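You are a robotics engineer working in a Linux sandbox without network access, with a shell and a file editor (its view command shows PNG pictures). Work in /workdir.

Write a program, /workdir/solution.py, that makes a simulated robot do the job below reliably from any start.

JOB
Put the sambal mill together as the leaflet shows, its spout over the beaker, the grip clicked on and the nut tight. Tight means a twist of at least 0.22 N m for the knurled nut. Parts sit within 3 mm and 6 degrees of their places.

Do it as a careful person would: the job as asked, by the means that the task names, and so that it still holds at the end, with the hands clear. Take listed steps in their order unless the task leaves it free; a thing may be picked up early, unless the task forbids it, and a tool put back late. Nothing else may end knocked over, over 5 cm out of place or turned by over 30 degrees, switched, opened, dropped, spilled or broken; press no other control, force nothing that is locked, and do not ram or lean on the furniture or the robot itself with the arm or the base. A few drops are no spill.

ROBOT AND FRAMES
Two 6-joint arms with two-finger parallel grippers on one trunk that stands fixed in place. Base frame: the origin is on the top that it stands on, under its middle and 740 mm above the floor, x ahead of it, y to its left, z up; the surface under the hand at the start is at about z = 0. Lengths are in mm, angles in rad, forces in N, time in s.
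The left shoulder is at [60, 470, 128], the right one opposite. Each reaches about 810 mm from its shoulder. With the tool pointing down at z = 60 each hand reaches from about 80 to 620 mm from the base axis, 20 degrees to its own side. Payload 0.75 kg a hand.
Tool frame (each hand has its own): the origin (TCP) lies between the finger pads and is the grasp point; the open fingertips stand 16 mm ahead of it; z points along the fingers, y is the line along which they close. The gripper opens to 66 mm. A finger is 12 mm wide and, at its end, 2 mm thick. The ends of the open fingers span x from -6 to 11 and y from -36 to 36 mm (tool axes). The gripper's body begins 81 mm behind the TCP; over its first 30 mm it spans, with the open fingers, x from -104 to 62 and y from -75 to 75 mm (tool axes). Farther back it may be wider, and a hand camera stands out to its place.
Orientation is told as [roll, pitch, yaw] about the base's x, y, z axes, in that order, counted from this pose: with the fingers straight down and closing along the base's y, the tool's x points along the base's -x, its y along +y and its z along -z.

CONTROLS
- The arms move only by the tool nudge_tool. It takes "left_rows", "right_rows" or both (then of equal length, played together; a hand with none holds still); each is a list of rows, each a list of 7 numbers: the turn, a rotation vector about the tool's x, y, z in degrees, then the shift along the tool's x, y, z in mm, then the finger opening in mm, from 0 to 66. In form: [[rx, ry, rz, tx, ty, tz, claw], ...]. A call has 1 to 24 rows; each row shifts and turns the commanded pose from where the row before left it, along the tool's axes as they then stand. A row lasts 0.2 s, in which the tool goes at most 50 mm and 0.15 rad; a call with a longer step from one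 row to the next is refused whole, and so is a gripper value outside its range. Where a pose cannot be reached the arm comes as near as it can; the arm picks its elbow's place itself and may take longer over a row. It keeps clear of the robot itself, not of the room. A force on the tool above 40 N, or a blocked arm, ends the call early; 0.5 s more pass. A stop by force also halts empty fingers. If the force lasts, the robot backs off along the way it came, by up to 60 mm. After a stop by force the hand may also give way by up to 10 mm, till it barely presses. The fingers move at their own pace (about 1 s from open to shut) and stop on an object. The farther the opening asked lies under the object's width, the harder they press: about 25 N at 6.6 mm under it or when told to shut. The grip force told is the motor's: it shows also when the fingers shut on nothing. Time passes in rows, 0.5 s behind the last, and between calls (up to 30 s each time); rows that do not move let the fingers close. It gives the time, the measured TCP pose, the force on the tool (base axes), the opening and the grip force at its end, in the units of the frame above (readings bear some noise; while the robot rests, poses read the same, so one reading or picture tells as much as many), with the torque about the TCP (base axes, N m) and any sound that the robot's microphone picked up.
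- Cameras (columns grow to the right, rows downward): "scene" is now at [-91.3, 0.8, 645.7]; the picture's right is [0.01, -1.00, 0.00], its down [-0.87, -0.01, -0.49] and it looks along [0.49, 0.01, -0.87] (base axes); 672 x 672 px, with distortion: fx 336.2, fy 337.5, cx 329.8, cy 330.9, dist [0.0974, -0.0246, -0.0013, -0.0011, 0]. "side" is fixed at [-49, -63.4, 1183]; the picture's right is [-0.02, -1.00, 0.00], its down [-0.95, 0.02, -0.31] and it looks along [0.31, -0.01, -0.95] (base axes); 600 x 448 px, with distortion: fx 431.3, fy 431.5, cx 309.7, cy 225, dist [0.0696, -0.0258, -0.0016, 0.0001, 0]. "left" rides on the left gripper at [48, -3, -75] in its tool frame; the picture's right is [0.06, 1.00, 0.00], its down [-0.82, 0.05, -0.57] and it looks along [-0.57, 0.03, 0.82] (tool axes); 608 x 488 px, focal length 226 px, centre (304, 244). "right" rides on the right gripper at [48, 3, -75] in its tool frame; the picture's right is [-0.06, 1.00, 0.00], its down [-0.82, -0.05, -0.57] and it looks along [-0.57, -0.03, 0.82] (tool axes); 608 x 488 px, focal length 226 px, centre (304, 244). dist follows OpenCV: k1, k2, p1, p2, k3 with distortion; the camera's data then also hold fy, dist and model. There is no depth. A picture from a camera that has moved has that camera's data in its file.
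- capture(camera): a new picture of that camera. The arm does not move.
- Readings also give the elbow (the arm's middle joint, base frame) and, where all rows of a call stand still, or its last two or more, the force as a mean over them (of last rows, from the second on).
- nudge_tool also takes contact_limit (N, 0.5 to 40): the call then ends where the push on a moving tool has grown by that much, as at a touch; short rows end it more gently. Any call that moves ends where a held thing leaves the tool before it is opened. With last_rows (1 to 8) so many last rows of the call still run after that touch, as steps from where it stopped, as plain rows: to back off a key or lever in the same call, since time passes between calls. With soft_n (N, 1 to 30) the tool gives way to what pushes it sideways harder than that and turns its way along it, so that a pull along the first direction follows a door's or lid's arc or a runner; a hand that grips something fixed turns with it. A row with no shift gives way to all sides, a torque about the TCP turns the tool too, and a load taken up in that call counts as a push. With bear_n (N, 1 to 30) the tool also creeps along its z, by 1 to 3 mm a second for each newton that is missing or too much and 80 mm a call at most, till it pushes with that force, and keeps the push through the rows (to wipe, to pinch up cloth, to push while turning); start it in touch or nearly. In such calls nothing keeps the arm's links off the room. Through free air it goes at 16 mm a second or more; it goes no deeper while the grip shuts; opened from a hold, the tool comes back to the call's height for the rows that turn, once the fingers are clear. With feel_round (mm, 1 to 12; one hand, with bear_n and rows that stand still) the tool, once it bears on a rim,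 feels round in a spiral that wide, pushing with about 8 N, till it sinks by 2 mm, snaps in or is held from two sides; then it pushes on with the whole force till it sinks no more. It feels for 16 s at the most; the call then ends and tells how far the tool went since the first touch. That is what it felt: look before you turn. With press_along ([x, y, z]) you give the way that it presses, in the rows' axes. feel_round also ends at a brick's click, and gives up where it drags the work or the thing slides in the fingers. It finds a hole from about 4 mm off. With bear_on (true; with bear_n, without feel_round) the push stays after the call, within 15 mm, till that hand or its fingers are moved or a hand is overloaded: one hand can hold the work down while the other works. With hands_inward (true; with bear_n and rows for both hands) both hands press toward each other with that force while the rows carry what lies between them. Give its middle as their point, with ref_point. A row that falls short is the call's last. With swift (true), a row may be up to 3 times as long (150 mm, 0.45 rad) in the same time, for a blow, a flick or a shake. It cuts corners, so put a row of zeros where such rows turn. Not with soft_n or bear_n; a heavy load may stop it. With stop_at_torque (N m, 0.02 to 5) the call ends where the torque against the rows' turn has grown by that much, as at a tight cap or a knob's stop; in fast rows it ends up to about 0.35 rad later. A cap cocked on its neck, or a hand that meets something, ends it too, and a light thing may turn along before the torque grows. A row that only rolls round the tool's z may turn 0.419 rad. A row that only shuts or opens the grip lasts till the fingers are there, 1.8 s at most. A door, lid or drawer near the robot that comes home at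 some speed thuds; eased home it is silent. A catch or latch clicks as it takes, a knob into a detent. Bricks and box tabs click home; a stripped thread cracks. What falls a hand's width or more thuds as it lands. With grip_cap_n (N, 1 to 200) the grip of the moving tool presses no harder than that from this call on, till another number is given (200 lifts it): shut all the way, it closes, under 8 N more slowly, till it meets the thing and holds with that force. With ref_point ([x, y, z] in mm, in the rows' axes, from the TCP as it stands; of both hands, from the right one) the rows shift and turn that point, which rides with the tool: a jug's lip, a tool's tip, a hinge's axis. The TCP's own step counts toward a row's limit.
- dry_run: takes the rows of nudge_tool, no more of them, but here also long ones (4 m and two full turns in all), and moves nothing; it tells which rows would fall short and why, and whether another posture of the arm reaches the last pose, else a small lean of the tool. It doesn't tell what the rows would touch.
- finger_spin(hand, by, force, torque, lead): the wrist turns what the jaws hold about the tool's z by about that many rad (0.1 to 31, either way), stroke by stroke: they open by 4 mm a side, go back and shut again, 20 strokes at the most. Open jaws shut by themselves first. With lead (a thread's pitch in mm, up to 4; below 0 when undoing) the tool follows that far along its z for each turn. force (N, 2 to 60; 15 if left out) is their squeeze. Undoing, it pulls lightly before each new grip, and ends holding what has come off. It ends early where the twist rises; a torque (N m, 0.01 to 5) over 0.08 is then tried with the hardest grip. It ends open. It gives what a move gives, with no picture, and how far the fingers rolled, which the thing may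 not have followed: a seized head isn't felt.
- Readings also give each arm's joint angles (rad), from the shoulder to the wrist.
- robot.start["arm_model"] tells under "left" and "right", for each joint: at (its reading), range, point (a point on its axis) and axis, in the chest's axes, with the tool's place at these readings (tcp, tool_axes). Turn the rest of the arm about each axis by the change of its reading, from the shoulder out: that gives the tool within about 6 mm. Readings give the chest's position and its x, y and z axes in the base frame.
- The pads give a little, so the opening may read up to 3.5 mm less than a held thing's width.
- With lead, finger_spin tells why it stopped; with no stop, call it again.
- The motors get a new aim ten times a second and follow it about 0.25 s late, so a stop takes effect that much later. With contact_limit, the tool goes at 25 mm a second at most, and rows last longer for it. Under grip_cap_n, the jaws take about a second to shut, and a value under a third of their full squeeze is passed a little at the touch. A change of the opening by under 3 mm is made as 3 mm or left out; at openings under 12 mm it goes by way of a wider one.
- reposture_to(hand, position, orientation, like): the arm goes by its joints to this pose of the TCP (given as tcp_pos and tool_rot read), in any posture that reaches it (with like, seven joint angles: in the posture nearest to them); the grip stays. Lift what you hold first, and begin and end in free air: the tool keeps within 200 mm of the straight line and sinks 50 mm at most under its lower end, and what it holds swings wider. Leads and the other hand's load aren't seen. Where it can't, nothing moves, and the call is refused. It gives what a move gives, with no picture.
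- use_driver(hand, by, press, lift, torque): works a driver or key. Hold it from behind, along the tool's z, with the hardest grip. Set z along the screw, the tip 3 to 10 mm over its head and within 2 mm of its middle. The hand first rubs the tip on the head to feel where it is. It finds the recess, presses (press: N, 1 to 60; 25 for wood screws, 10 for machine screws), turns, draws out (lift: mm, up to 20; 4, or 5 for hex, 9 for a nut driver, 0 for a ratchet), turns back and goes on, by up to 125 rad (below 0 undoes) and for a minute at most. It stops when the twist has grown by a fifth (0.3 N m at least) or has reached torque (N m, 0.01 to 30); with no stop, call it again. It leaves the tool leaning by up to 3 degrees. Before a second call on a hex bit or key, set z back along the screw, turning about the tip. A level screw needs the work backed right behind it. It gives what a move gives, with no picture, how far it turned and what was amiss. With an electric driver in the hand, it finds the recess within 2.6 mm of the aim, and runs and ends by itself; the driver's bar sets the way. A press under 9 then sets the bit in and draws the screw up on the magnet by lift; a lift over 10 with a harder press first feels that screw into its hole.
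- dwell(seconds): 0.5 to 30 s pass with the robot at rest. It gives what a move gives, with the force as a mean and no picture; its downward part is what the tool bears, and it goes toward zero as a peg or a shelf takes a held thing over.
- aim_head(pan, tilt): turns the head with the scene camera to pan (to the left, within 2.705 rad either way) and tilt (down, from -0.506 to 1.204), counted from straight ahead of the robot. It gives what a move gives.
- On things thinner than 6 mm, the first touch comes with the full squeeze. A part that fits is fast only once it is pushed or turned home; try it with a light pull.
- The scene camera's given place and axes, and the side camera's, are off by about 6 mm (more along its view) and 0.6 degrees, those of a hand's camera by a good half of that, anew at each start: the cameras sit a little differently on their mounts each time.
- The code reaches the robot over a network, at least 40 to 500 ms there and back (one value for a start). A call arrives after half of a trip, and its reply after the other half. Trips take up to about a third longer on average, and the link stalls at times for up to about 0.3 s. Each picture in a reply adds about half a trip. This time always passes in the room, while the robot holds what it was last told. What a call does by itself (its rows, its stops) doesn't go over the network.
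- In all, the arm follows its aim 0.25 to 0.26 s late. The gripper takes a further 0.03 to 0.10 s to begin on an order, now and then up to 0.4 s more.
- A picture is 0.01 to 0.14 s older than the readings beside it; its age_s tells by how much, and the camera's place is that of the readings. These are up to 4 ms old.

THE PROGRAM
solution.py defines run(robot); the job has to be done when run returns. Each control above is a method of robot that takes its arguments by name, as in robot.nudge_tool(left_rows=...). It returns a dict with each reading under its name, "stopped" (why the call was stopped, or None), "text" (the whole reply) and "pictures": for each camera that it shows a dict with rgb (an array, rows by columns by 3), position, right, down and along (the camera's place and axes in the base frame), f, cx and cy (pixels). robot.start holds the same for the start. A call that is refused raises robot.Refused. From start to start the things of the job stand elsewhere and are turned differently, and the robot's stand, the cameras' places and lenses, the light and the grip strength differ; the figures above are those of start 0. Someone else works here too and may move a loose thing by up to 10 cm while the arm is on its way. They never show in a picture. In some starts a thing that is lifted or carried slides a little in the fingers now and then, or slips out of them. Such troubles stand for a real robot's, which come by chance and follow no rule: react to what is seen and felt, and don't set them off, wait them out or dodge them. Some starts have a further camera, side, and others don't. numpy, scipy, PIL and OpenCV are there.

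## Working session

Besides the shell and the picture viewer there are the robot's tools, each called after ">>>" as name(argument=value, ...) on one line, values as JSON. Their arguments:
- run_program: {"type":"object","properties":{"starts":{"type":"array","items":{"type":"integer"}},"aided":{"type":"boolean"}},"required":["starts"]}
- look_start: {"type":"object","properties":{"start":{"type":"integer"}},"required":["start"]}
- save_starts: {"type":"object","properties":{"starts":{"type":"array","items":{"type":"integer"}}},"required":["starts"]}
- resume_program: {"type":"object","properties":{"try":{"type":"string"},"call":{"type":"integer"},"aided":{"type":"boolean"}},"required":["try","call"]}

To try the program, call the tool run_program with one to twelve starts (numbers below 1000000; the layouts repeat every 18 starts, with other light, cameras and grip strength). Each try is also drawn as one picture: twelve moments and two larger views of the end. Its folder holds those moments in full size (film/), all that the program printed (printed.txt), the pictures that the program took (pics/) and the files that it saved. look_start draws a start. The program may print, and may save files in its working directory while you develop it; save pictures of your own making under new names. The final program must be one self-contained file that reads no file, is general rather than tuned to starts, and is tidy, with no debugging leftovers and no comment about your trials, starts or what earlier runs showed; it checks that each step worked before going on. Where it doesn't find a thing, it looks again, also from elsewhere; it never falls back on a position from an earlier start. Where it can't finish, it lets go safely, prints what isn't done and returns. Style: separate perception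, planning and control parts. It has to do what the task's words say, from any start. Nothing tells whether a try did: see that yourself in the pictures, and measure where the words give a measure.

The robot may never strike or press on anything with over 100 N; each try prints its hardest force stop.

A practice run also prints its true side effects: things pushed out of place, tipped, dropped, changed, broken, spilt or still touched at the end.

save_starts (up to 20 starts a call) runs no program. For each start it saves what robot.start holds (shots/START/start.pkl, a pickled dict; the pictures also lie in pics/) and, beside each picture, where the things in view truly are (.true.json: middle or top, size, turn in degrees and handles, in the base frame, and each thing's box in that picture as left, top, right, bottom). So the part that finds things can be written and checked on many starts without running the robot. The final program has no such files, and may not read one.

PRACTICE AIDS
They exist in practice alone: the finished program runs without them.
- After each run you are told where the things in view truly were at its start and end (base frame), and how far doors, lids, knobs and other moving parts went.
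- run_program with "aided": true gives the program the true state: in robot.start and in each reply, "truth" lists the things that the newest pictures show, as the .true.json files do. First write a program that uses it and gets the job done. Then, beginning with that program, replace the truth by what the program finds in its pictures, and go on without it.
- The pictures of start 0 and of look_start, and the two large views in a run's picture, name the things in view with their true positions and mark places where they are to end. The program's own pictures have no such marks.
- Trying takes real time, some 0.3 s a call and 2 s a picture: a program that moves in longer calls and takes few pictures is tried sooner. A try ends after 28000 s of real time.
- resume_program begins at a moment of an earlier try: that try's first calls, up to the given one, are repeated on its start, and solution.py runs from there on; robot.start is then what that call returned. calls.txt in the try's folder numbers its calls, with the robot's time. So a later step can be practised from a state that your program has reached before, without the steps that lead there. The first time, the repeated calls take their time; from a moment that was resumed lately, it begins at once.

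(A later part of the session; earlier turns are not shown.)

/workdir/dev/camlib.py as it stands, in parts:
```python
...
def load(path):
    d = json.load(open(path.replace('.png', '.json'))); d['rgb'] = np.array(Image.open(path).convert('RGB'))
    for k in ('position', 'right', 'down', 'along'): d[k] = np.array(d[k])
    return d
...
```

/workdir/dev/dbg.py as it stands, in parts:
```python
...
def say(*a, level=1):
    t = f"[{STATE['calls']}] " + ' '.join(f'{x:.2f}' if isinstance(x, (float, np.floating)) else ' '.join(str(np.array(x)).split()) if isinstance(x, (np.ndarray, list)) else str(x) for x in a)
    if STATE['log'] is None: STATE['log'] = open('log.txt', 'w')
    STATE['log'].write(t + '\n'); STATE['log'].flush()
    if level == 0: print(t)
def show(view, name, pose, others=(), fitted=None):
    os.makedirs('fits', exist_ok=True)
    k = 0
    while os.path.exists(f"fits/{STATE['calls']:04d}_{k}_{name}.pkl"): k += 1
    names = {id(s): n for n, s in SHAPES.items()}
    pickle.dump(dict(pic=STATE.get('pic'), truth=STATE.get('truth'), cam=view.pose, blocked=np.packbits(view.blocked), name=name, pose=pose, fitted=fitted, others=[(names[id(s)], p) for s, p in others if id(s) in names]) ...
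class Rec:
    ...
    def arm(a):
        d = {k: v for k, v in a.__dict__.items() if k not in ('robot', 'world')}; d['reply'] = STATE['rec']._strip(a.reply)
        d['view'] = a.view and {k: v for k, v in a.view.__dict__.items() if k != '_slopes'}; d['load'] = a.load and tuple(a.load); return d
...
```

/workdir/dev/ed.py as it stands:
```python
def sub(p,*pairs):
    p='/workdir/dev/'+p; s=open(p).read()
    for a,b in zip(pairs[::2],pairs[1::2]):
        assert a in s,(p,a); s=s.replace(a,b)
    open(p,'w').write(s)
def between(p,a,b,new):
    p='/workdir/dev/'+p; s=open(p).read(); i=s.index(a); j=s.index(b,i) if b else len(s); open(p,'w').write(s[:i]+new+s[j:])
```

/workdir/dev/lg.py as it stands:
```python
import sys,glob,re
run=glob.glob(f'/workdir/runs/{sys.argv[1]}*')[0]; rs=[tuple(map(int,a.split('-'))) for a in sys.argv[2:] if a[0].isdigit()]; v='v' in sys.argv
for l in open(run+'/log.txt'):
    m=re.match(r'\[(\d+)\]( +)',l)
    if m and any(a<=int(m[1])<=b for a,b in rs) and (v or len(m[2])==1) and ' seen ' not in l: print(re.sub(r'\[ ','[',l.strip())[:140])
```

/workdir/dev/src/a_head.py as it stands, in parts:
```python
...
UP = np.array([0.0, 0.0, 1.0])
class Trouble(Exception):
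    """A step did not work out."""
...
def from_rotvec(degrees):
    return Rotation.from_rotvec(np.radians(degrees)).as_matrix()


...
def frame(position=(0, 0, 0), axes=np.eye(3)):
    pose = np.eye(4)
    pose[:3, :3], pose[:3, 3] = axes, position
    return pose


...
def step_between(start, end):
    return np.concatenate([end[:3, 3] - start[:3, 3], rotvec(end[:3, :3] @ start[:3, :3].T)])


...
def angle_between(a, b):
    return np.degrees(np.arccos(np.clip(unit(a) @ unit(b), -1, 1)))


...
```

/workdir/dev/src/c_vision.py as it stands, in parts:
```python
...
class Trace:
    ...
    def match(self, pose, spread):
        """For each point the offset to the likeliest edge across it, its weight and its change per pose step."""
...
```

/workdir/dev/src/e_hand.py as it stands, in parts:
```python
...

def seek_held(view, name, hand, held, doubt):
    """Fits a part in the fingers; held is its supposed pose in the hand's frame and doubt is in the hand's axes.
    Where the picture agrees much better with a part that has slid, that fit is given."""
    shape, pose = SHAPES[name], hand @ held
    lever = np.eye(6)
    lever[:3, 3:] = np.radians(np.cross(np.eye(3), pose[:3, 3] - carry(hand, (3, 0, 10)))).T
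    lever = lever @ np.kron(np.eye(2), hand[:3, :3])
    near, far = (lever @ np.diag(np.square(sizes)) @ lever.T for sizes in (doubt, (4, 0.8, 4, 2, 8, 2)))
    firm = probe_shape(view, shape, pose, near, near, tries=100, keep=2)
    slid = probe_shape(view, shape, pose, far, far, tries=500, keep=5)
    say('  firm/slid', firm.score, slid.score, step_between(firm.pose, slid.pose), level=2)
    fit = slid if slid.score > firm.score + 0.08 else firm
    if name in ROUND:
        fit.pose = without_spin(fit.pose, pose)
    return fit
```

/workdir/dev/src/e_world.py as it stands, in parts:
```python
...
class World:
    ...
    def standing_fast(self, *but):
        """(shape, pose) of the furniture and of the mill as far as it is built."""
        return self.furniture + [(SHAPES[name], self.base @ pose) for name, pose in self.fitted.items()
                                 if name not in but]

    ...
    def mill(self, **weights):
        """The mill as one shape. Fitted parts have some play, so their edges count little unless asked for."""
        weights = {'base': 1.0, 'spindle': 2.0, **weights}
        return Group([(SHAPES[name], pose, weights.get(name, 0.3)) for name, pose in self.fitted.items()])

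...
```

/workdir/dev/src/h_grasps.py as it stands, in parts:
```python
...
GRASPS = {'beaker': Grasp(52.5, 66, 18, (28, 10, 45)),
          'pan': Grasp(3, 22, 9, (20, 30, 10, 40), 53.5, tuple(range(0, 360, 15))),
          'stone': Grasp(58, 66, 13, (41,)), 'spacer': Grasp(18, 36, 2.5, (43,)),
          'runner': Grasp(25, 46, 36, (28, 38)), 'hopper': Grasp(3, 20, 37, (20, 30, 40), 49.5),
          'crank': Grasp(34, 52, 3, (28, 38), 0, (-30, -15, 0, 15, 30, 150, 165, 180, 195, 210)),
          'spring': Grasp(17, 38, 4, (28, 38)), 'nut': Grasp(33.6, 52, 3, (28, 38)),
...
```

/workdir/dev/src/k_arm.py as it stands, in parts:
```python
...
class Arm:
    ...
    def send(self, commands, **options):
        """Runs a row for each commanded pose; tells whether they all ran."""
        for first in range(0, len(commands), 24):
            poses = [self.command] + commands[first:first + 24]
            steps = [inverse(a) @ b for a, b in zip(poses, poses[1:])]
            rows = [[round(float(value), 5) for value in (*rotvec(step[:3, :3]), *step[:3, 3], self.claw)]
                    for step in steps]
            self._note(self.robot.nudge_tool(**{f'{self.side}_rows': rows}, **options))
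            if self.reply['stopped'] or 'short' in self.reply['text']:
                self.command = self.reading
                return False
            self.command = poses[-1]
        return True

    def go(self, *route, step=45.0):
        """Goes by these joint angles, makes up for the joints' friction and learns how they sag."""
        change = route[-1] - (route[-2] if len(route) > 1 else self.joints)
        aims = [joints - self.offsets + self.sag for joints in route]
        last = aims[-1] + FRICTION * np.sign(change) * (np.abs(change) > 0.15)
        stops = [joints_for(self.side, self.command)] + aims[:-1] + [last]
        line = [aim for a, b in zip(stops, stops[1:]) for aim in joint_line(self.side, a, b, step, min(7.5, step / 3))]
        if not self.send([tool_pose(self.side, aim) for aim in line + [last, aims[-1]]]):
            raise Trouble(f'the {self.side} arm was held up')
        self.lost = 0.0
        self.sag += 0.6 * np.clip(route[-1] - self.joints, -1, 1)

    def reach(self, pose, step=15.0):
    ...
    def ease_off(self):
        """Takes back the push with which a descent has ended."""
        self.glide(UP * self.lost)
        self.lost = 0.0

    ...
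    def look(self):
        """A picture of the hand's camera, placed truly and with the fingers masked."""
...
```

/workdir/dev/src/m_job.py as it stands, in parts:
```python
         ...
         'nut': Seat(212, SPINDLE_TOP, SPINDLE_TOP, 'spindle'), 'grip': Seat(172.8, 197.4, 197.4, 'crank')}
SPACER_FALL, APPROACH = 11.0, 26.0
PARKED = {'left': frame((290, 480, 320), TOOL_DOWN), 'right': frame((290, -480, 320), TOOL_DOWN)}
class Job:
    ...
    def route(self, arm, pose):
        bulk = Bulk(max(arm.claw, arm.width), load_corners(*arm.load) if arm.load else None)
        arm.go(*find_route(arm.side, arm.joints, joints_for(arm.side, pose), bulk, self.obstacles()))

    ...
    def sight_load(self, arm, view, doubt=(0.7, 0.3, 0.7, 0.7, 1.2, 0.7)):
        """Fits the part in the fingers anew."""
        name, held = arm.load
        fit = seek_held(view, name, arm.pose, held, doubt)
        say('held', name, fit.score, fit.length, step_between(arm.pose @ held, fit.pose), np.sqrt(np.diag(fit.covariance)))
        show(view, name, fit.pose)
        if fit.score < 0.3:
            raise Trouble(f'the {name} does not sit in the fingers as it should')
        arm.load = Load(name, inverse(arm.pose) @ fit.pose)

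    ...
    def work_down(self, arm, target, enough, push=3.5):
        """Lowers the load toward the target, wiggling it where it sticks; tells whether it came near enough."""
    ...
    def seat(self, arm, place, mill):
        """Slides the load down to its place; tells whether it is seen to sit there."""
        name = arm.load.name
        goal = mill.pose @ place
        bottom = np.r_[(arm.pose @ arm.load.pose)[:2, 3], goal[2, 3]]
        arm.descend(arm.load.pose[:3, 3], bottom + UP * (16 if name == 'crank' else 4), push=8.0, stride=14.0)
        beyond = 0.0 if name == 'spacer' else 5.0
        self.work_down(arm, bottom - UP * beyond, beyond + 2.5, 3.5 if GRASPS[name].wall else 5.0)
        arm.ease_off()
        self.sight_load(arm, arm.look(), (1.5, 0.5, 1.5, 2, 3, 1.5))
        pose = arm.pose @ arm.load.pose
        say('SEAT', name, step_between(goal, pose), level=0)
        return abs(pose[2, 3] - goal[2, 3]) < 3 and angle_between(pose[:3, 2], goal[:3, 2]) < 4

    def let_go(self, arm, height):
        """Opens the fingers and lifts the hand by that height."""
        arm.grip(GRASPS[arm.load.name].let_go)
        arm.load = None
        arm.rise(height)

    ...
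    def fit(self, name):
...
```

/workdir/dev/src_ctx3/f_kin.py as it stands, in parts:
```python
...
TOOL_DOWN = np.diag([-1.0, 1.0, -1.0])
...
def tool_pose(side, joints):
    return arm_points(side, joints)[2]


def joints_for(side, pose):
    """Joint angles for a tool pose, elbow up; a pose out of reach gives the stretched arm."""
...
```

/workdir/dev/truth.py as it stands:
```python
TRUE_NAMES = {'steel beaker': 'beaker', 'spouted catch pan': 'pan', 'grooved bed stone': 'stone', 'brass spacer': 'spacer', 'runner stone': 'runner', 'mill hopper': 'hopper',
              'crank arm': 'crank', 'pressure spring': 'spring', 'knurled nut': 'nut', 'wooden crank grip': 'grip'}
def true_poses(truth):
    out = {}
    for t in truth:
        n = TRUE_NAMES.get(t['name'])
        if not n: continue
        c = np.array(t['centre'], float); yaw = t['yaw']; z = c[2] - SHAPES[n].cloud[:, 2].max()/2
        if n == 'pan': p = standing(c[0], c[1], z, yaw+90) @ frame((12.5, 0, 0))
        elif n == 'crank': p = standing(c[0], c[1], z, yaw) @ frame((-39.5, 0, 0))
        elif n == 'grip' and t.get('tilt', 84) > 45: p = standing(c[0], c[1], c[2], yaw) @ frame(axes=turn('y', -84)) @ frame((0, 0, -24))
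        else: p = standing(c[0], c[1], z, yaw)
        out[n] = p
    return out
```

```bash
cd /workdir/dev; cat > q2.py <<'E'
from tools import *
run=glob.glob(f'/workdir/runs/{sys.argv[1]}*')[0]; L=pickle.load(open(run+'/log.pkl','rb')); side=sys.argv[2]; a,b=map(int,sys.argv[3].split('-'))
np.set_printoptions(suppress=True,precision=1,linewidth=200)
def rd(r): return frame(r[side+'_tcp_pos'],Rotation.from_euler('xyz',r[side+'_tool_rot']).as_matrix()@TOOL_DOWN)
c=rd(L[0][2])
for i in range(1,b+1):
    n,kw,r=L[i]
    if n!='nudge_tool' or side+'_rows' not in kw: continue
    for row in kw[side+'_rows']: c=c@frame(row[3:6],from_rotvec(row[:3]))
    if r['stopped'] or 'short' in r['text']: c=rd(r)
    if i>=a: print(i,joints_for(side,c)-joints_for(side,rd(r)),step_between(rd(r),c)[:3],np.array(r[side+'_contact_force']), np.array(r[side+'_torque'])*10)
E
python q2.py 021 left 355-395;  python - <<'E'
import pickle
L=pickle.load(open('/workdir/runs/021_start0/log.pkl','rb'))
for i in (376,377,378,380): print(i,[l for l in L[i][2]['text'].split('\n') if not l.startswith(('left_', 'right_', 'chest', 'head', 'time'))])
d=pickle.load(open('/workdir/runs/021_start0/ck_spacer.pkl','rb'))
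print(d['arms']['left']['sag'],d['world']['calibration']['state'])
E
```

```text
356 [0. 0. 0. 0. 0. 0.] [0. 0. 0.] [-3.4  3.1 -0.9] [-1.6 -0.8  0.3]
357 [ 0.5  2.3 -9.2  0.5  4.9 -2.7] [10.9 -4.9 30.2] [-0.3 -0.2 -4.5] [-1.6 -0.9 -0.5]
358 [  0.5   4.2 -10.9   0.4   5.5  -3. ] [12.5 -6.  21.9] [-5.4  5.6 -4.7] [-1.8 -0.5 -0.5]
359 [ 0.4  2.6 -8.6  0.2  4.7 -2.3] [ 8.7 -2.9 23.6] [ 8.3 -8.9  4.8] [ 0.5 -1.   1.2]
361 [-3.6  3.1 -6.9  1.4  3.4 -3. ] [12.6 -8.4 22.2] [4.3 0.9 4.5] [0.4 1.2 1. ]
363 [  1.2   4.8 -11.1  -0.1   5.4   3.4] [14.  -8.7 18.3] [-4.4 11.9 -6.2] [-0.1  0.8  0.7]
364 [ 1.3  0.5 -4.4 -2.   2.8  3.6] [ 9.8 -5.8 17.5] [-0.7 10.  -1.4] [-1.4 -0.4  0.2]
366 [ 0.9  0.4 -4.6 -1.4  3.4  2.6] [ 9.7 -5.7 20.3] [-0.9  0.5 -0.6] [0.  0.7 0.1]
367 [ 0.9  0.2 -3.6 -1.4  3.   2.4] [ 8.7 -3.4 15.7] [ 0.8 -2.8  1.1] [-0.1  0.7  0. ]
369 [ 0.9  0.6 -4.1 -1.6  3.1  2.5] [ 8.7 -5.3 15. ] [0.6 2.9 1.5] [ 1.4  0.6 -0.3]
370 [ 0.9  0.7 -4.3 -1.7  3.2  2.6] [ 9. -6. 15.] [-0.6  4.5  2.6] [ 1.8  1.  -0.4]
371 [ 1.   0.7 -4.3 -1.8  3.1  2.7] [ 9.2 -5.7 14.7] [-0.6  4.1  3.2] [ 1.8  0.6 -0.4]
372 [ 1.   0.6 -4.2 -1.8  3.   2.7] [ 9.1 -5.8 15. ] [-1.2  6.1  1.9] [ 1.7  1.  -0.2]
373 [ 0.9  0.6 -4.  -1.8  3.1  2.6] [ 8.9 -5.1 14.4] [-0.5  4.2  2.7] [ 1.7  0.4 -0.3]
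374 [ 1.   0.5 -3.7 -1.9  3.1  2.7] [ 8.6 -3.6 12.8] [ 0.  -1.3  4.7] [1.5 0.6 0.2]
375 [ 0.9  0.4 -3.5 -1.9  2.9  2.8] [ 8.4 -3.9 13.2] [ 0.9 -2.5  4. ] [ 1.4  0.6 -0.3]
376 [ 1.   0.5 -3.7 -2.3  3.1  3.2] [ 8.5 -3.7 13.2] [ 1.3 -5.4  4.6] [ 2.7 -0.6  1.2]
377 [ 1.1 -0.5 -6.5 -1.5  3.9  3. ] [11.1 -9.6 42.6] [ 0.1 -1.1 -7.8] [-1.2 -0.3  0.4]
378 [ 1.1  0.1 -7.5 -1.4  4.3  2.9] [11.1 -8.6 42.1] [-0.6 -0.9 -8.7] [-1.2 -0.3  0.7]
380 [ 0.7  2.6 -8.   0.1  4.4  2.1] [10.9 -5.4 25.4] [ 5.6 -8.4  2.8] [0.6 1.5 1. ]
381 [ 1.   2.9 -7.5 -0.6  3.9  1.8] [11.6 -6.3 19.6] [ 3.2 -4.   1.5] [1.9 1.  0. ]
382 [ 0.9  3.  -8.3 -0.4  4.3  2.2] [12.7 -7.  23.1] [-0.1  0.6 -3.4] [1.2 0.2 0.7]
383 [ 1.   3.1 -8.4 -0.5  4.3  1.8] [12.7 -7.3 23.3] [ 0.1  1.2 -2.7] [1.7 0.3 0.1]
385 [  1.4   3.6 -10.   -0.6   5.    3. ] [14.1 -5.  22.9] [-1.4  0.3 -1.5] [1.2 0.8 0.6]
386 [  1.    3.6 -10.1  -0.4   5.2   2.7] [11.3 -5.7 23. ] [ 3.8 -7.9  2.5] [1.5 0.9 0.1]
387 [  1.4   3.8 -10.6  -0.7   5.2   2.7] [13.4 -6.1 24.2] [-3.3  9.6 -8.9] [-1.  -0.9 -0.3]
389 [ 3.9  3.1 -9.9  1.2  5.6  2.7] [38.3 12.2 28.5] [-5.2 -8.4 -4.1] [-3.5  1.7 -0.8]
390 [  0.7   3.5 -10.1  -0.4   4.9   2.7] [ 9.9 -7.9 25.3] [ 0.4 -0.1 -3.6] [ 0.5 -0.8  0.8]
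391 [  1.2   3.6 -10.3  -0.1   5.3   2.5] [14.3 -4.1 26. ] [ 0.6 -0.8 -3.2] [-1.4 -0.1 -0.6]
392 [  1.2   4.7 -11.5  -0.4   5.8   2.7] [15.1 -7.3 21.8] [-6.2 12.6 -9.3] [-1.1 -0.2 -0.7]
393 [  0.8   4.2 -10.6  -0.4   5.2   2.6] [11.7 -8.7 21.7] [-5.  11.3 -7.7] [ 0.5  0.9 -0.7]
394 [  1.3   4.3 -10.   -0.5   5.2   2.8] [14.7 -5.7 17.1] [-1.6  2.1 -0.5] [1.3 0.3 1. ]
395 [ 1.4  3.3 -8.7 -0.8  5.3  3. ] [12.9 -1.4 17.8] [  5.8 -12.4   8.5] [0.5 0.2 0.9]
376 ["left joints allow a turn about the tool's z of: [0.524, -5.585]"]
377 ["left joints allow a turn about the tool's z of: [0.349, -5.585]"]
378 ["left joints allow a turn about the tool's z of: [0.349, -5.585]"]
380 ["left joints allow a turn about the tool's z of: [0.349, -5.585]"]
[ 0.3678149   0.05752478 -0.12933027  0.04941126 -0.19701067  0.31341605] [ 3.37045752e+02  2.90363729e+01 -9.97573726e-02 -1.95421455e-01
 -1.21330503e-01 -1.64507432e-01  2.39673269e-01  8.56917179e-01
 -4.39242107e-03 -6.61941463e-01 -1.91163255e-01  1.80736338e-01
  1.06464429e+00  1.58394119e+00  2.71312085e+00]
```

```bash
cd /workdir/dev; python - <<'E'
import pickle,numpy as np
L=pickle.load(open('/workdir/runs/021_start0/log.pkl','rb'))
for i in (354,355,356,357,358): 
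    n,kw,r=L[i]; print(i,n,r.get('stopped'),r.get('left_tcp_pos'),r.get('left_gripper_width'),np.round(np.array(kw.get('left_rows',[[0]*7])).sum(0),1),len(kw.get('left_rows',[])),[l for l in r['text'].split('\n') if not l.startswith(('left', 'right_', 'chest', 'head', 'time'))])
for i,(n,kw,r) in enumerate(L):
    if n=='nudge_tool' and (r['stopped'] or 'short' in r['text']): print(i,[l for l in r['text'].split('\n') if not l.startswith(('left', 'right', 'chest', 'head', 'time'))])
E
python q2.py 021 left 345-357
```

```text
354 nudge_tool None [343.1, 35.3, 111.8] 16.6 [0. 0. 0. 0. 0. 0. 0.] 2 []
355 capture None None None [0 0 0 0 0 0 0] 0 ['taken']
356 nudge_tool None [343.6, 35.4, 111.8] 31.7 [ 0.  0.  0.  0.  0.  0. 96.] 3 []
357 nudge_tool None [332.5, 39.3, 237.9] 31.7 [   0.     0.     0.    89.5  -13.5 -127.3  480. ] 15 []
358 nudge_tool None [330.9, 40.2, 276.3] 31.7 [  0.    0.    0.   17.3  -2.6 -24.6 128. ] 4 []
356 []
438 ['stopped in row 11 (left hand): the held thing left the tool; the commanded pose is now the measured one']
345 [-0.2  1.   1.   0.8  0.2  0.4] [ -4.5   4.5 -15.7] [ 4.1 -4.4  6.8] [ 0.3  1.4 -0.1]
346 [-0.2  1.   1.1  0.7  0.3  0.6] [ -5.1   5.  -16.4] [ 5.1 -4.7  8.3] [ 0.3  1.4 -0.1]
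347 [-0.2  1.   1.2  0.9  0.4  0.3] [ -5.7   5.4 -16.8] [ 5.3 -6.6  8.2] [ 0.2  1.3 -0.1]
348 [-0.3  0.9  1.2  1.   0.5  0.3] [ -6.3   5.7 -16.8] [ 6.  -6.4  8.5] [ 0.1  2.  -0.1]
349 [-0.3  0.9  1.4  1.   0.5  0.3] [ -7.2   6.2 -17.6] [ 7.6 -7.3  8.3] [0.5 1.6 0.2]
350 [-0.3  0.9  1.5  0.9  0.6  0.5] [ -7.8   6.7 -17.9] [ 7.4 -8.4  8.2] [ 0.5  1.6 -0.2]
351 [-0.3  0.9  1.4  1.1  0.7  0.4] [ -8.3   7.  -17.9] [ 10.5 -11.3   8. ] [ 0.4  1.3 -0.3]
352 [-0.3  1.   1.6  1.1  0.7  0.4] [ -8.8   7.3 -19.9] [  8.3 -10.7   8.2] [ 0.3  1.7 -0.2]
353 [-0.3  1.2  1.3  1.1  0.9  0.4] [ -8.6   7.1 -20.2] [ 7.8 -8.3  8.4] [ 0.4  1.8 -0.1]
354 [-0.4  1.1  1.4  1.1  0.8  0.3] [ -8.6   7.  -19.7] [ 7.7 -8.   8.4] [ 0.   1.7 -0.1]
356 [0. 0. 0. 0. 0. 0.] [0. 0. 0.] [-3.4  3.1 -0.9] [-1.6 -0.8  0.3]
357 [ 0.5  2.3 -9.2  0.5  4.9 -2.7] [10.9 -4.9 30.2] [-0.3 -0.2 -4.5] [-1.6 -0.9 -0.5]
```

```bash
cd /workdir/dev; python - <<'E'
import pickle,numpy as np,glob,re,collections
C=collections.Counter()
for f in sorted(glob.glob('/workdir/runs/*/log.pkl')):
    try: L=pickle.load(open(f,'rb'))
    except Exception as e: continue
    for e in L:
        try: t=e[2]['text']
        except Exception: continue
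        for l in t.split('\n'):
            if not re.match(r'(left_|right_|chest|head|time|(left|right) joints allow)',l): C[re.sub(r'-?\d+(\.\d+)?','#',l)[:330]]+=1
for k,v in C.most_common(): print(v,k)
L=pickle.load(open('/workdir/runs/021_start0/log.pkl','rb'))
print([l for l in L[356][2]['text'].split('\n') if 'short' in l]); print(L[356][2].keys())
E
python lg.py 021 335-356 v | cut -c1-150
```

```text
305 taken
2 left hand out of reach, approached as far as the arm can: row # (row #: the arm can't take that pose from this posture; short by # mm and # rad)
1 right hand out of reach, approached as far as the arm can: row # (row #: the arm is stretched; short by # mm and # rad)
1 heard: thud
1 stopped in row # (right hand): the held thing left the tool; the commanded pose is now the measured one
1 stopped in row # (left hand): the held thing left the tool; the commanded pose is now the measured one
["left hand out of reach, approached as far as the arm can: row 1 (row 1: the arm can't take that pose from this posture; short by 0.0 mm and 0.07 rad)"]
dict_keys(['stopped', 'text', 'time_s', 'left_tcp_pos', 'left_tool_rot', 'left_contact_force', 'left_mean force', 'left_torque', 'left_gripper_width', 'left_grip_force', 'left_joint angles', 'left_elbow', 'left hand out of reach, approached as far as the arm can', 'right_tcp_pos', 'right_tool_rot', 'right_contact_force', 'right_mean force', 'right_torque', 'right_gripper_width', 'right_grip_force', 'right_joint angles', 'right_elbow', "left joints allow a turn about the tool's z of", 'chest position', 'chest axes', 'head pan, tilt', 'truth', 'pictures'])
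[335]   down [2.07 1. -1.84] 4.00 [6.6 -8.1 2.5]
[336]   down [1.97 1.18 3.26] 3.50 [6.3 -9. 4.5]
[336] left -5.00 [6.3 -9. 4.5]
[337]   down [-0.35 0.38 -90.89] 14.00 [8. -8.9 6.5]
[338]   down [-0.64 0.25 -81.74] 14.00 [7.4 -7.4 8.8]
[339]   down [-0.58 0.3 -70.08] 14.00 [5.8 -6.5 6.1]
[340]   down [-0.78 0.06 -58.91] 14.00 [4.5 -4.6 6.4]
[341]   down [-0.53 0.35 -46.86] 14.00 [3.5 -3.4 7.7]
[342]   down [-0.6 0.35 -32.41] 14.00 [3.2 -3.7 7.2]
[343]   down [-0.73 0.23 -22.53] 10.80 [3.4 -3.3 7.4]
[344]   down [-0.92 0.48 -15.15] 7.51 [4.3 -4.3 7.2]
[345]   down [-0.75 0.29 -10.58] 5.05 [4.1 -4.4 6.8]
[346]   down [-0.89 0.45 -7.68] 3.53 [5.1 -4.7 8.3]
[347]   down [-0.81 0.44 -5.61] 2.56 [5.3 -6.6 8.2]
[348]   down [-0.81 0.41 -3.63] 2.00 [6. -6.4 8.5]
[349]   down [-1.15 0.45 -2.44] 2.00 [7.6 -7.3 8.3]
[350]   down [-1. 0.51 -0.74] 2.00 [7.4 -8.4 8.2]
[351]   down [-0.7 0.27 1.24] 2.00 [10.5 -11.3 8. ]
[352]   down [-1.24 0.65 -1.18] 3.50 [8.3 -10.7 8.2]
[353]   down [-1.07 0.5 2.01] 3.50 [7.8 -8.3 8.4]
[353] left -2.50 [7.8 -8.3 8.4]
[355]   firm/slid 0.58 0.57 [0. -0. 0.12 0.1 0.02 0.02]
[355] held spacer 0.58 259.04 [0.3 0.69 0.17 0.44 -0.33 0.03] [0.14 0.14 1.18 0.99 0.96 1.63]
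[355] SEAT spacer [-0.77 -1.45 -2.41 -2.62 -1.94 1.47]
[356] TEXT None | left hand out of reach, approached as far as the arm can: row 1 (row 1: the arm can't take that pose from this posture; sh
```

```bash
cd /workdir/dev; python q1.py 021 left 326-356 | cut -c1-150 | awk 'NR%2==1'; python q2.py 021 left 318-344| awk 'NR%2==1'; python - <<'E'
import pickle,numpy as np
L=pickle.load(open('/workdir/runs/021_start0/log.pkl','rb'))
print([np.degrees(j['range']).round(0) for j in L[0][2]['arm_model']['left']['joints']] if 'joints' in L[0][2]['arm_model']['left'] else L[0][2]['arm_model']['left'])
E
```

```text
326 4 [ 0.   0.   0.  -5.7  3.2  5.7] [344.4  34.2 247.3] [ 45.4  24.9   0.   57.5  31.5  87.2 107. ] [ 10.3 -12.7   3.8] 518.9
328 2 [ 0.   0.   0.  -1.6 -0.5  2.3] [344.3  34.3 241.1] [ 45.3  24.6   0.   59.2  31.5  85.9 106.1] [  9.3 -10.    4.4] 521.3
330 2 [ 0.   0.   0.  -1.2  0.4  1.6] [344.7  34.1 236.3] [ 45.3  24.6   0.   60.1  31.5  85.1 105.7] [  9.8 -10.    3.9] 523.4
332 2 [ 0.   0.   0.  -1.9  0.1  2.9] [344.4  34.7 231.9] [ 45.3  24.3   0.   61.5  31.7  84.2 105. ] [ 10.3 -10.3   4.9] 525.6
334 3 [ 0.   0.   0.  -2.2  0.2  3.3] [344.2  34.7 231.6] [ 45.2  23.5   0.   63.   32.2  82.8 104.1] [ 8.6 -8.2  7.5] 527.9
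336 2 [ 0.   0.   0.  -1.9  0.1  2.9] [342.7  33.8 221.3] [ 45.3  23.5   0.   65.   32.3  81.3 103.3] [ 6.3 -9.   4.5] 530.3
338 5 [ 0.   0.   0.  -7.9  0.9 11.6] [343.2  34.  200.4] [ 45.3  23.    0.   69.9  33.   76.7 100.3] [ 7.4 -7.4  8.8] 533.6
340 5 [ 0.   0.   0.  -7.9  1.  11.6] [343.1  34.6 177.5] [45.3 22.6  0.  75.1 33.7 71.6 97.8] [ 4.5 -4.6  6.4] 537.1
342 5 [ 0.   0.   0.  -7.9  1.  11.5] [342.9  34.6 150.9] [45.3 23.3  0.  79.1 34.7 67.5 94.8] [ 3.2 -3.7  7.2] 540.4
344 3 [ 0.   0.   0.  -3.9  1.1  6.4] [343.2  34.6 133.6] [45.3 24.   0.  81.4 35.5 64.8 92.9] [ 4.3 -4.3  7.2] 543.2
346 2 [ 0.   0.   0.  -2.   0.8  2.9] [343.1  34.8 126.1] [45.3 24.2  0.  82.7 36.  63.3 92.1] [ 5.1 -4.7  8.3] 545.5
348 2 [ 0.   0.   0.  -1.2  0.8  1.6] [343.  35. 122.] [45.3 24.2  0.  83.5 36.4 62.4 91.4] [ 6.  -6.4  8.5] 547.6
350 2 [ 0.   0.   0.  -1.1  1.1  1.6] [343.1  35.  119.1] [45.3 24.3  0.  84.1 36.7 61.6 90.9] [ 7.4 -8.4  8.2] 549.9
352 2 [ 0.   0.   0.  -1.9  0.1  2.9] [343.3  35.  115.5] [45.3 24.3  0.  84.9 37.2 60.6 90.2] [  8.3 -10.7   8.2] 552.0
354 2 [0. 0. 0. 0. 0. 0.] [343.1  35.3 111.8] [45.2 24.5  0.  85.3 37.4 60.1 89.7] [ 7.7 -8.   8.4] 554.1
356 3 [0. 0. 0. 0. 0. 0.] [343.6  35.4 111.8] [45.2 24.5  0.  85.2 37.2 60.  89.7] [-3.4  3.1 -0.9] 556.6
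318 [ 0.4 -0.8 -0.7  0.4  0.1 -0.2] [ 3.2  2.5 10.3] [-0.5 -0.5 -6.1] [-1.8 -0.6  0.3]
320 [ 0.3 -0.1  0.2 -0.  -0.2  0.8] [ 2.3  1.6 -0.7] [ 6.4 -4.5  4.1] [1.8 0.3 0.3]
323 [ 0.4  0.2 -0.1  0.1 -0.3  0.3] [ 4.3  0.7 -1.1] [-7.4  7.  -5.8] [ 0.1 -1.2  0.5]
326 [ 0.4 -1.1  0.7  0.1 -0.5  0.6] [2.  3.8 6.1] [ 10.3 -12.7   3.8] [1.9 0.6 0.6]
328 [ 0.5 -0.9  0.6  0.1 -0.5  0.6] [2.6 3.6 5.2] [  9.3 -10.    4.4] [1.8 0.4 0.1]
330 [ 0.4 -1.2  0.9  0.1 -0.6  0.8] [2.  4.1 5.2] [  9.8 -10.    3.9] [ 1.8  0.4 -0.3]
332 [ 0.4 -1.   0.9  0.2 -0.6  0.7] [2.1 3.9 4.1] [ 10.3 -10.3   4.9] [1.8 0.8 0. ]
334 [ 0.3 -0.4  1.   0.5 -0.5  0.6] [ 2.3  4.  -3.2] [ 8.6 -8.2  7.5] [0.9 1.  0.5]
336 [ 0.5 -0.6  0.8  0.6 -0.4  0.6] [ 3.8  4.9 -0.4] [ 6.3 -9.   4.5] [0.3 1.2 0. ]
338 [ 0.4  0.1  1.   0.8 -0.3  0.5] [ 3.1  5.3 -7.6] [ 7.4 -7.4  8.8] [ 0.7  1.7 -0.2]
340 [-0.1  0.7  0.9  0.7  0.   0.4] [ -1.8   2.9 -12.7] [ 4.5 -4.6  6.4] [0.1 1.2 0.7]
342 [-0.1  0.9  0.8  0.8  0.2  0.3] [ -2.6   3.5 -14.2] [ 3.2 -3.7  7.2] [0.3 1.6 0. ]
344 [-0.2  0.9  1.1  0.7  0.   0.4] [ -4.    4.2 -15.3] [ 4.3 -4.3  7.2] [ 0.3  1.4 -0.4]
{'at': [1.05051, 0.32847, 0.0, 0.83811, 0.00035, 1.99509, 1.04563], 'range': [[-3.05433, 3.05433], [-1.81514, 1.22173], [0.0, 0.0], [0.03491, 3.10669], [-3.05433, 3.05433], [-1.8326, 2.19911], [-3.05433, 3.05433]], 'point': [[60.0, 470.0, -48.0], [60.0, 470.0, 0.0], [60.0, 470.0, 0.0], [136.1, 337.1, 264.8], [227.5, 177.6, 343.5], [273.3, 97.8, 382.8], [272.2, 99.6, 278.1]], 'axis': [[0.0, 0.0, -1.0], [0.8677, 0.4971, 0.0], [0.0, 0.0, 0.0], [0.8677, 0.4971, 0.0], [-0.4571, 0.7977, -0.3933], [0.8678, 0.497, -0.0004], [0.0103, -0.0172, 0.9998]], 'slides': [False, False, False, False, False, False, False], 'tcp': [271.3, 101.2, 183.1], 'tool_axes': [[-0.9999, 0.0042, 0.0096], [0.0043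, 0.9998, 0.0171], [-0.0095, 0.0172, -0.9998]]}
```

```bash
cd /workdir/dev; python - <<'E'
import pickle,numpy as np,glob,re
for f in sorted(glob.glob('/workdir/runs/*/log.pkl')):
    try: L=pickle.load(open(f,'rb'))
    except Exception as e: continue
    for i,e in enumerate(L):
        try: t=e[2]['text']
        except Exception: continue
        if 'out of reach' in t:
            s='left' if 'left_rows' in e[1] else 'right'
            print(f[14:25],i,[l[50:] for l in t.split('\n') if 'short' in l],np.round(np.array(e[1][s+'_rows']).sum(0),1),len(e[1][s+'_rows']),np.degrees(e[2][s+'_joint angles']).round(0), [x[0] for x in L[i-2:i]])
E
grep -h "out of reach" /workdir/runs/*/calls.txt | cut -c1-200 | head; sed -n 355,359p /workdir/runs/021_start0/calls.txt | cut -c1-250
```

```text
007_start3/ 81 ['arm can: row 5 (row 5: the arm is stretched; short by 41.0 mm and 0.0 rad)'] [   0    0    0 -450    0 -200  660] 10 [ 31.  20.   0.  17.   0. 124.   1.] ['nudge_tool', 'nudge_tool']
016_start0/ 42 ["rm can: row 1 (row 1: the arm can't take that pose from this posture; short by 0.0 mm and 0.052 rad)"] [ 0.  0.  0.  0.  0.  0. 78.] 3 [ 43.  15.   0.  81.  43.  64. 106.] ['nudge_tool', 'nudge_tool']
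021_start0/ 356 ["rm can: row 1 (row 1: the arm can't take that pose from this posture; short by 0.0 mm and 0.07 rad)"] [ 0.  0.  0.  0.  0.  0. 96.] 3 [45. 25.  0. 85. 37. 60. 90.] ['nudge_tool', 'capture']
355 554.3 s capture
356 556.6 s nudge_tool
357 560.3 s nudge_tool
358 561.8 s nudge_tool
359 563.4 s nudge_tool
```

```bash
cd /workdir/dev
python - <<'E'
from ed import *
sub('src/k_arm.py',
"""            if self.reply['stopped'] or 'short' in self.reply['text']:
""","""            if self.reply['stopped'] or ('short by' in self.reply['text'] and np.any(np.array(rows)[:, :6])):
""",
'''    def go(self, *route, step=45.0):
        """Goes by these joint angles, makes up for the joints' friction and learns how they sag."""
        change''','''    def go(self, *route, step=45.0):
        """Goes by these joint angles, makes up for the joints' friction and learns how they sag."""
        self._follow(route, step)
        if np.abs(route[-1] - self.joints).max() > 2.0:
            say('RESYNC', route[-1] - self.joints)
            self.command = tool_pose(self.side, joints_for(self.side, self.reading) + self.sag)
            self._follow(route[-1:], 15.0)
        self.lost = 0.0
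        self.sag += 0.6 * np.clip(route[-1] - self.joints, -1, 1)

    def _follow(self, route, step):
        change''',
"""            raise Trouble(f'the {self.side} arm was held up')
        self.lost = 0.0
        self.sag += 0.6 * np.clip(route[-1] - self.joints, -1, 1)
""","""            raise Trouble(f'the {self.side} arm was held up')
""")
sub('src/e_hand.py',"def seek_held(view, name, hand, held, doubt):","def seek_held(view, name, hand, held, doubt, others):",
"near, near, tries=100","near, near, others, tries=100","far, far, tries=500","far, far, others, tries=500")
sub('src/m_job.py',"fit = seek_held(view, name, arm.pose, held, doubt)","fit = seek_held(view, name, arm.pose, held, doubt, [(self.world.mill(), self.world.base)])",
"show(view, name, fit.pose)\n","show(view, name, fit.pose, self.world.standing_fast())\n",
"SPACER_FALL, APPROACH = 11.0","SPACER_FALL, APPROACH = 14.0")
between('src/m_job.py',"        beyond = 0.0 if name == 'spacer' else 5.0","    def let_go",'''        if name == 'spacer':
            return (arm.pose @ arm.load.pose)[2, 3] < goal[2, 3] + 10
        self.work_down(arm, bottom - UP * 5, 7.5, 3.5 if GRASPS[name].wall else 5.0)
        arm.ease_off()
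        self.sight_load(arm, arm.look(), (1.5, 0.5, 1.5, 2, 3, 1.5))
        pose = arm.pose @ arm.load.pose
        say('SEAT', name, step_between(goal, pose), level=0)
        return abs(pose[2, 3] - goal[2, 3]) < (6 if name == 'pan' else 3.5) and angle_between(pose[:3, 2], UP) < 6

''')
E
./build.sh 021_start0/ck_spacer.pkl "runner hopper crank spring"
```

```text
(no output)
```

>>> resume_program(try="021_start0", call=360, aided=true)

```text
start 0: the program ran to its end; ended at 1067 s after 342 calls; force stops 0; side effects: mill spring is still touched; picture: runs/022_start0/film.png
truly, at the start (base frame, mm): steel beaker middle [452.0, 362.0, 23.0], turned 81.0 degrees; spouted catch pan middle [360.0, 222.0, 14.0], turned 98.0 degrees; grooved bed stone middle [136.0, 192.0, 11.0], turned 44.0 degrees; brass spacer middle [237.0, 312.0, 5.0], turned 137.0 degrees; runner stone middle [242.0, -116.0, 40.0], turned -6.0 degrees; mill hopper middle [394.0, -116.0, 23.0], turned 91.0 degrees; crank arm middle [367.0, -318.0, 18.0], turned -66.0 degrees; pressure spring middle [522.0, 126.0, 9.0], turned -74.0 degrees; knurled nut middle [182.0, -227.0, 8.0], turned -113.0 degrees; wooden crank grip middle [456.0, 21.0, 14.0], turned 23.0 degrees; leaflet middle [625.0, -262.0, 133.0], turned -91.0 degrees
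truly, at the end (base frame, mm): steel beaker middle [250.0, 31.0, 33.0], turned 51.0 degrees; spouted catch pan middle [328.0, 30.0, 84.0], turned -90.0 degrees; grooved bed stone middle [341.0, 30.0, 85.0], turned 90.0 degrees; brass spacer middle [341.0, 30.0, 92.0], turned 164.0 degrees; runner stone middle [341.0, 30.0, 137.0], turned 11.0 degrees; mill hopper middle [340.0, 29.0, 135.0], turned 122.0 degrees; crank arm middle [328.0, -8.0, 180.0], turned -108.0 degrees; pressure spring middle [339.0, 36.0, 243.0], turned -102.0 degrees; knurled nut middle [182.0, -227.0, 8.0], turned -113.0 degrees; wooden crank grip middle [456.0, 21.0, 14.0], turned 23.0 degrees; leaflet middle [625.0, -262.0, 133.0], turned -91.0 degrees; tomato middle [586.0, 335.0, 25.0], turned -10.0 degrees
[418] SEAT runner [ 0.6 -0.56 0.89 -0.62 0.25 -2.39]
[423] PLACED runner 0.67 [-0.45 0.25 1. 0.34 0.11 0.09]
[423] CHECKPOINT runner 423
[478] SEAT hopper [-0.13 0.12 0.75 2.42 -0.73 -1.12]
[483] PLACED hopper 0.88 [-0.11 0.4 -0.27 0.91 -0.05 0. ]
[483] CHECKPOINT hopper 483
[537] SEAT crank [-0.02 -0.25 4.32 -1.36 -0.73 -0.01]
[571] SEAT crank [-0.42 0.53 -1.07 -1.15 0.16 0.49]
[575] PLACED crank 0.69 [ 0.25 0.29 2.54 3.73 -0.01 -0.98]
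[575] CHECKPOINT crank 575
[625] SEAT spring [ 1.13 0.47 11.38 -1.89 -2.29 -0.38]
[662] SEAT spring [ 0.78 0.54 8.11 -2.32 -1.01 -0.9 ]
[700] SEAT spring [-0.27 0.77 9.84 -2.31 0.28 -0.61]
[702] Traceback (most recent call last):
  File "solution.py", line 1834, in run
    job.fit(n); checkpoint(job, n); robot.save()
    ~~~~~~~^^^
  File "solution.py", line 1774, in fit
    return self.put(self.arms[move.side], move.goal)
           ~~~~~~~~^^^^^^^^^^^^^^^^^^^^^^^^^^^^^^^^^
  File "solution.py", line 1743, in put
    raise Trouble(f'the {name} does not go on')
<run_path>.Trouble: the spring does not go on
```

```bash
cd /workdir/dev; python lg.py 022 360-365 | head -5; python lg.py 022 484-625 | cut -c1-130; python lg.py 022 525-537 v | grep down; python lg.py 022 615-625 v | grep down; python sh.py 022 537 571 575 625 662 size=330 cols=3 pad=40
```

```text
[361] RESYNC [-3.87 3.05 -6.7 1.18 3.63 -3.11]
[363] plan runner left 0.40 True [-79.07 42.32 63.86 22.76 53.76 126.74] [-63.99 16.77 87.26 18.96 53.69 137.83]
[365] RESYNC [0.28 -2.06 0.99 -0.53 -0.59 -0.17]
[486] plan crank right 0.77 True [17.11 16.94 115.36 29.94 62.39 49.77] [55.68 25.66 67.06 16.01 63.87 144.08]
[488] part crank 0.84 701.33 [-0.78 -0.79 -0.53 0. -0. -0.38] [0.14 0.12 0.5 ]
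[491] part crank 0.74 940.08 [0.1 0.43 -1.84 0. 0. 0.02] [0.08 0.09 0.36]
[499] at [1.15 0.31 0.53] [-0.05 0.4 0.09]
[500] width 33.30 25.30
[503] held crank 0.76 1029.74 [-0.31 0.36 0.99 -1.66 -0.61 0.91] [0.06 0.07 0.26 0.23 0.21 0.06]
[507] held crank 0.71 1030.95 [-0.08 -0.23 0.12 0.27 -0.16 0.09] [0.07 0.06 0.24 0.2 0.2 0.06]
[507] mill 0.75 355.63 tip [1.69 -0.7 0.88] [-0.31 0.13 -0.37]
[509] held crank 0.70 1030.43 [0.02 0.04 -0.25 -0.25 0.07 0.01] [0.07 0.07 0.26 0.22 0.21 0.06]
[509] mill 0.79 605.58 tip [-0.32 0.28 -1.38] [-0.13 0.04 -0.16]
[509] over (array([-6.77, 38.41,  0.  ]), array([-17.  , -29.44,   0.  ])) [13.4 32.71 0.52 -0.12 0.06 0.25]
[517] aimed [0.45 -0.14 -1.03 0.53 -0.07 0.68]
[521] left -5.00 [7.8 13.2 2.6]
[535] left -0.82 [4.3 8.1 8.7]
[537] held crank 0.73 1128.31 [0.11 0.17 -0.91 -2.3 0.03 0.03] [0.07 0.06 0.27 0.23 0.19 0.06]
[537] SEAT crank [-0.02 -0.25 4.32 -1.36 -0.73 -0.01]
[541] held crank 0.74 1169.51 [0.05 -0.27 0.97 0.64 -0.32 -0.11] [0.06 0.06 0.24 0.21 0.17 0.05]
[541] mill 0.79 533.39 tip [0.92 -0.5 -1.17] [-0.31 -0.05 -0.19]
[543] held crank 0.72 1171.03 [-0.05 0.12 -0.27 -0.28 0. 0.09] [0.06 0.06 0.24 0.22 0.18 0.06]
[543] mill 0.72 323.03 tip [0.61 -0.11 0.99] [0.01 0.01 -0.13]
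[543] over (array([17.  , -29.44,   0.  ]), array([-14.5 ,  25.11,   0.  ])) [16.77 -24.5 -4.16 0.31 0.35 -0.43]
[552] aimed [-0.04 0.32 -0.2 0.47 -0.25 -0.36]
[555] left -4.56 [8.1 11.9 1.7]
[569] left -1.43 [3.2 5.8 9.2]
[571] held crank 0.72 1130.43 [-0.01 0.28 -1.68 -1.98 0.55 0.07] [0.07 0.06 0.25 0.22 0.19 0.07]
[571] SEAT crank [-0.42 0.53 -1.07 -1.15 0.16 0.49]
[575] mill 0.80 1061.53 tip [0.85 -0.7 -0.25] [-0.38 -0.04 -0.48]
[575] fitted crank [0.69 0.69 0.69] 707.22 [0.26 0.3 2.54 3.73 -0.06 -0.98] [0.14 0.13 0.58 0.62 0.56 0.13]
[575] PLACED crank 0.69 [0.25 0.29 2.54 3.73 -0.01 -0.98]
[575] CHECKPOINT crank 575
[577] plan spring left 0.96 True [-41.23 34.56 84.15 19.92 37.47 140.43] [-63.99 15.12 79.81 17.19 62.34 141.16]
[580] part spring 0.70 149.93 [-0.98 -0.64 0. 0. 0. 0. ] [0.47 0.24 1.95]
[583] part spring 0.65 222.22 [0.02 -0.02 -2.49 0. 0. 0. ] [0.17 0.17 1.41]
[591] at [-0.26 0.14 -0.27] [0.18 0.53 0.72]
[592] width 17.90 25.10
[595] held spring 0.52 250.65 [0.98 -0.54 0.68 -0.21 1.21 0.03] [0.15 0.15 0.81 0.7 0.62 1.49]
[598] held spring 0.63 256.99 [0.54 0.33 0.76 -0.34 -1.58 -0. ] [0.16 0.14 0.56 0.54 0.63 0.7 ]
[598] mill 0.70 745.74 tip [0.04 0.72 -0.59] [-0.45 0.35 -1.15]
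[600] held spring 0.59 259.60 [0.13 -0.03 0.47 -0.01 -0.39 0. ] [0.14 0.14 0.55 0.54 0.57 0.7 ]
[600] mill 0.67 548.24 tip [-0.26 0.46 0.09] [-0.05 -0.11 0.1 ]
[600] over (array([-22.55,   8.21,   0.  ]), array([17.85, -6.5 ,  0.  ])) [-17.69 3.51 -3.72 0.22 0.09 -0. ]
[609] aimed [0.16 -0.2 1.05 -0.05 0.49 0.39]
[612] left -5.00 [5.4 -10.1 3.7]
[623] left -1.68 [3.4 -7.1 8.5]
[625] held spring 0.72 212.98 [0.21 0.27 9.44 -0.44 -1.1 0.03] [0.18 0.2 0.77 0.78 0.69 2. ]
[625] SEAT spring [1.13 0.47 11.38 -1.89 -2.29 -0.38]
[525]   down [1. -0.4 -3.39] 2.00 [6. 11.9 1. ]
[526]   down [0.69 -0.89 -2.51] 2.00 [5.7 9.7 1.1]
[527]   down [0.5 -0.15 0.19] 2.00 [6. 11.2 1.4]
[528]   down [0.31 -0.31 -17.13] 4.00 [6.6 12.3 2. ]
[529]   down [0.26 -0.16 -13.53] 4.00 [6.3 12.2 1.5]
[530]   down [0.58 -0.49 -9.15] 4.00 [7.7 13.4 1.2]
[531]   down [0.33 -0.29 -6.54] 3.50 [7.8 14.1 1.9]
[532]   down [0.27 -0.43 -6.56] 3.50 [6.7 12.8 3.3]
[533]   down [0.2 -0.53 -6.56] 3.50 [6.8 11.1 5.1]
[534]   down [0.1 -0.77 -6.67] 4.00 [4.7 7.5 7. ]
[535]   down [0.12 -0.91 -6.68] 4.00 [4.3 8.1 8.7]
[615]   down [0.09 0.07 -8.2 ] 3.43 [5.1 -10.5 3.8]
[616]   down [0.24 0.31 -5.22] 3.18 [5. -10. 3.]
[617]   down [0.14 0.32 -3.72] 2.00 [5.7 -9.8 3.1]
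[618]   down [-0.07 0.26 -2.42] 2.00 [4.8 -10.4 4.2]
[619]   down [-0.01 0.19 -0.94] 2.00 [5.2 -10.7 2.1]
[620]   down [-0.19 0.13 0.87] 2.00 [4.4 -9.4 2.8]
[621]   down [-0.47 0.48 -6.46] 3.50 [4.3 -10.8 4.5]
[622]   down [-0.55 0.45 -5.79] 3.50 [4.6 -9. 7.7]
[623]   down [-0.73 0.52 -5.82] 3.50 [3.4 -7.1 8.5]
```

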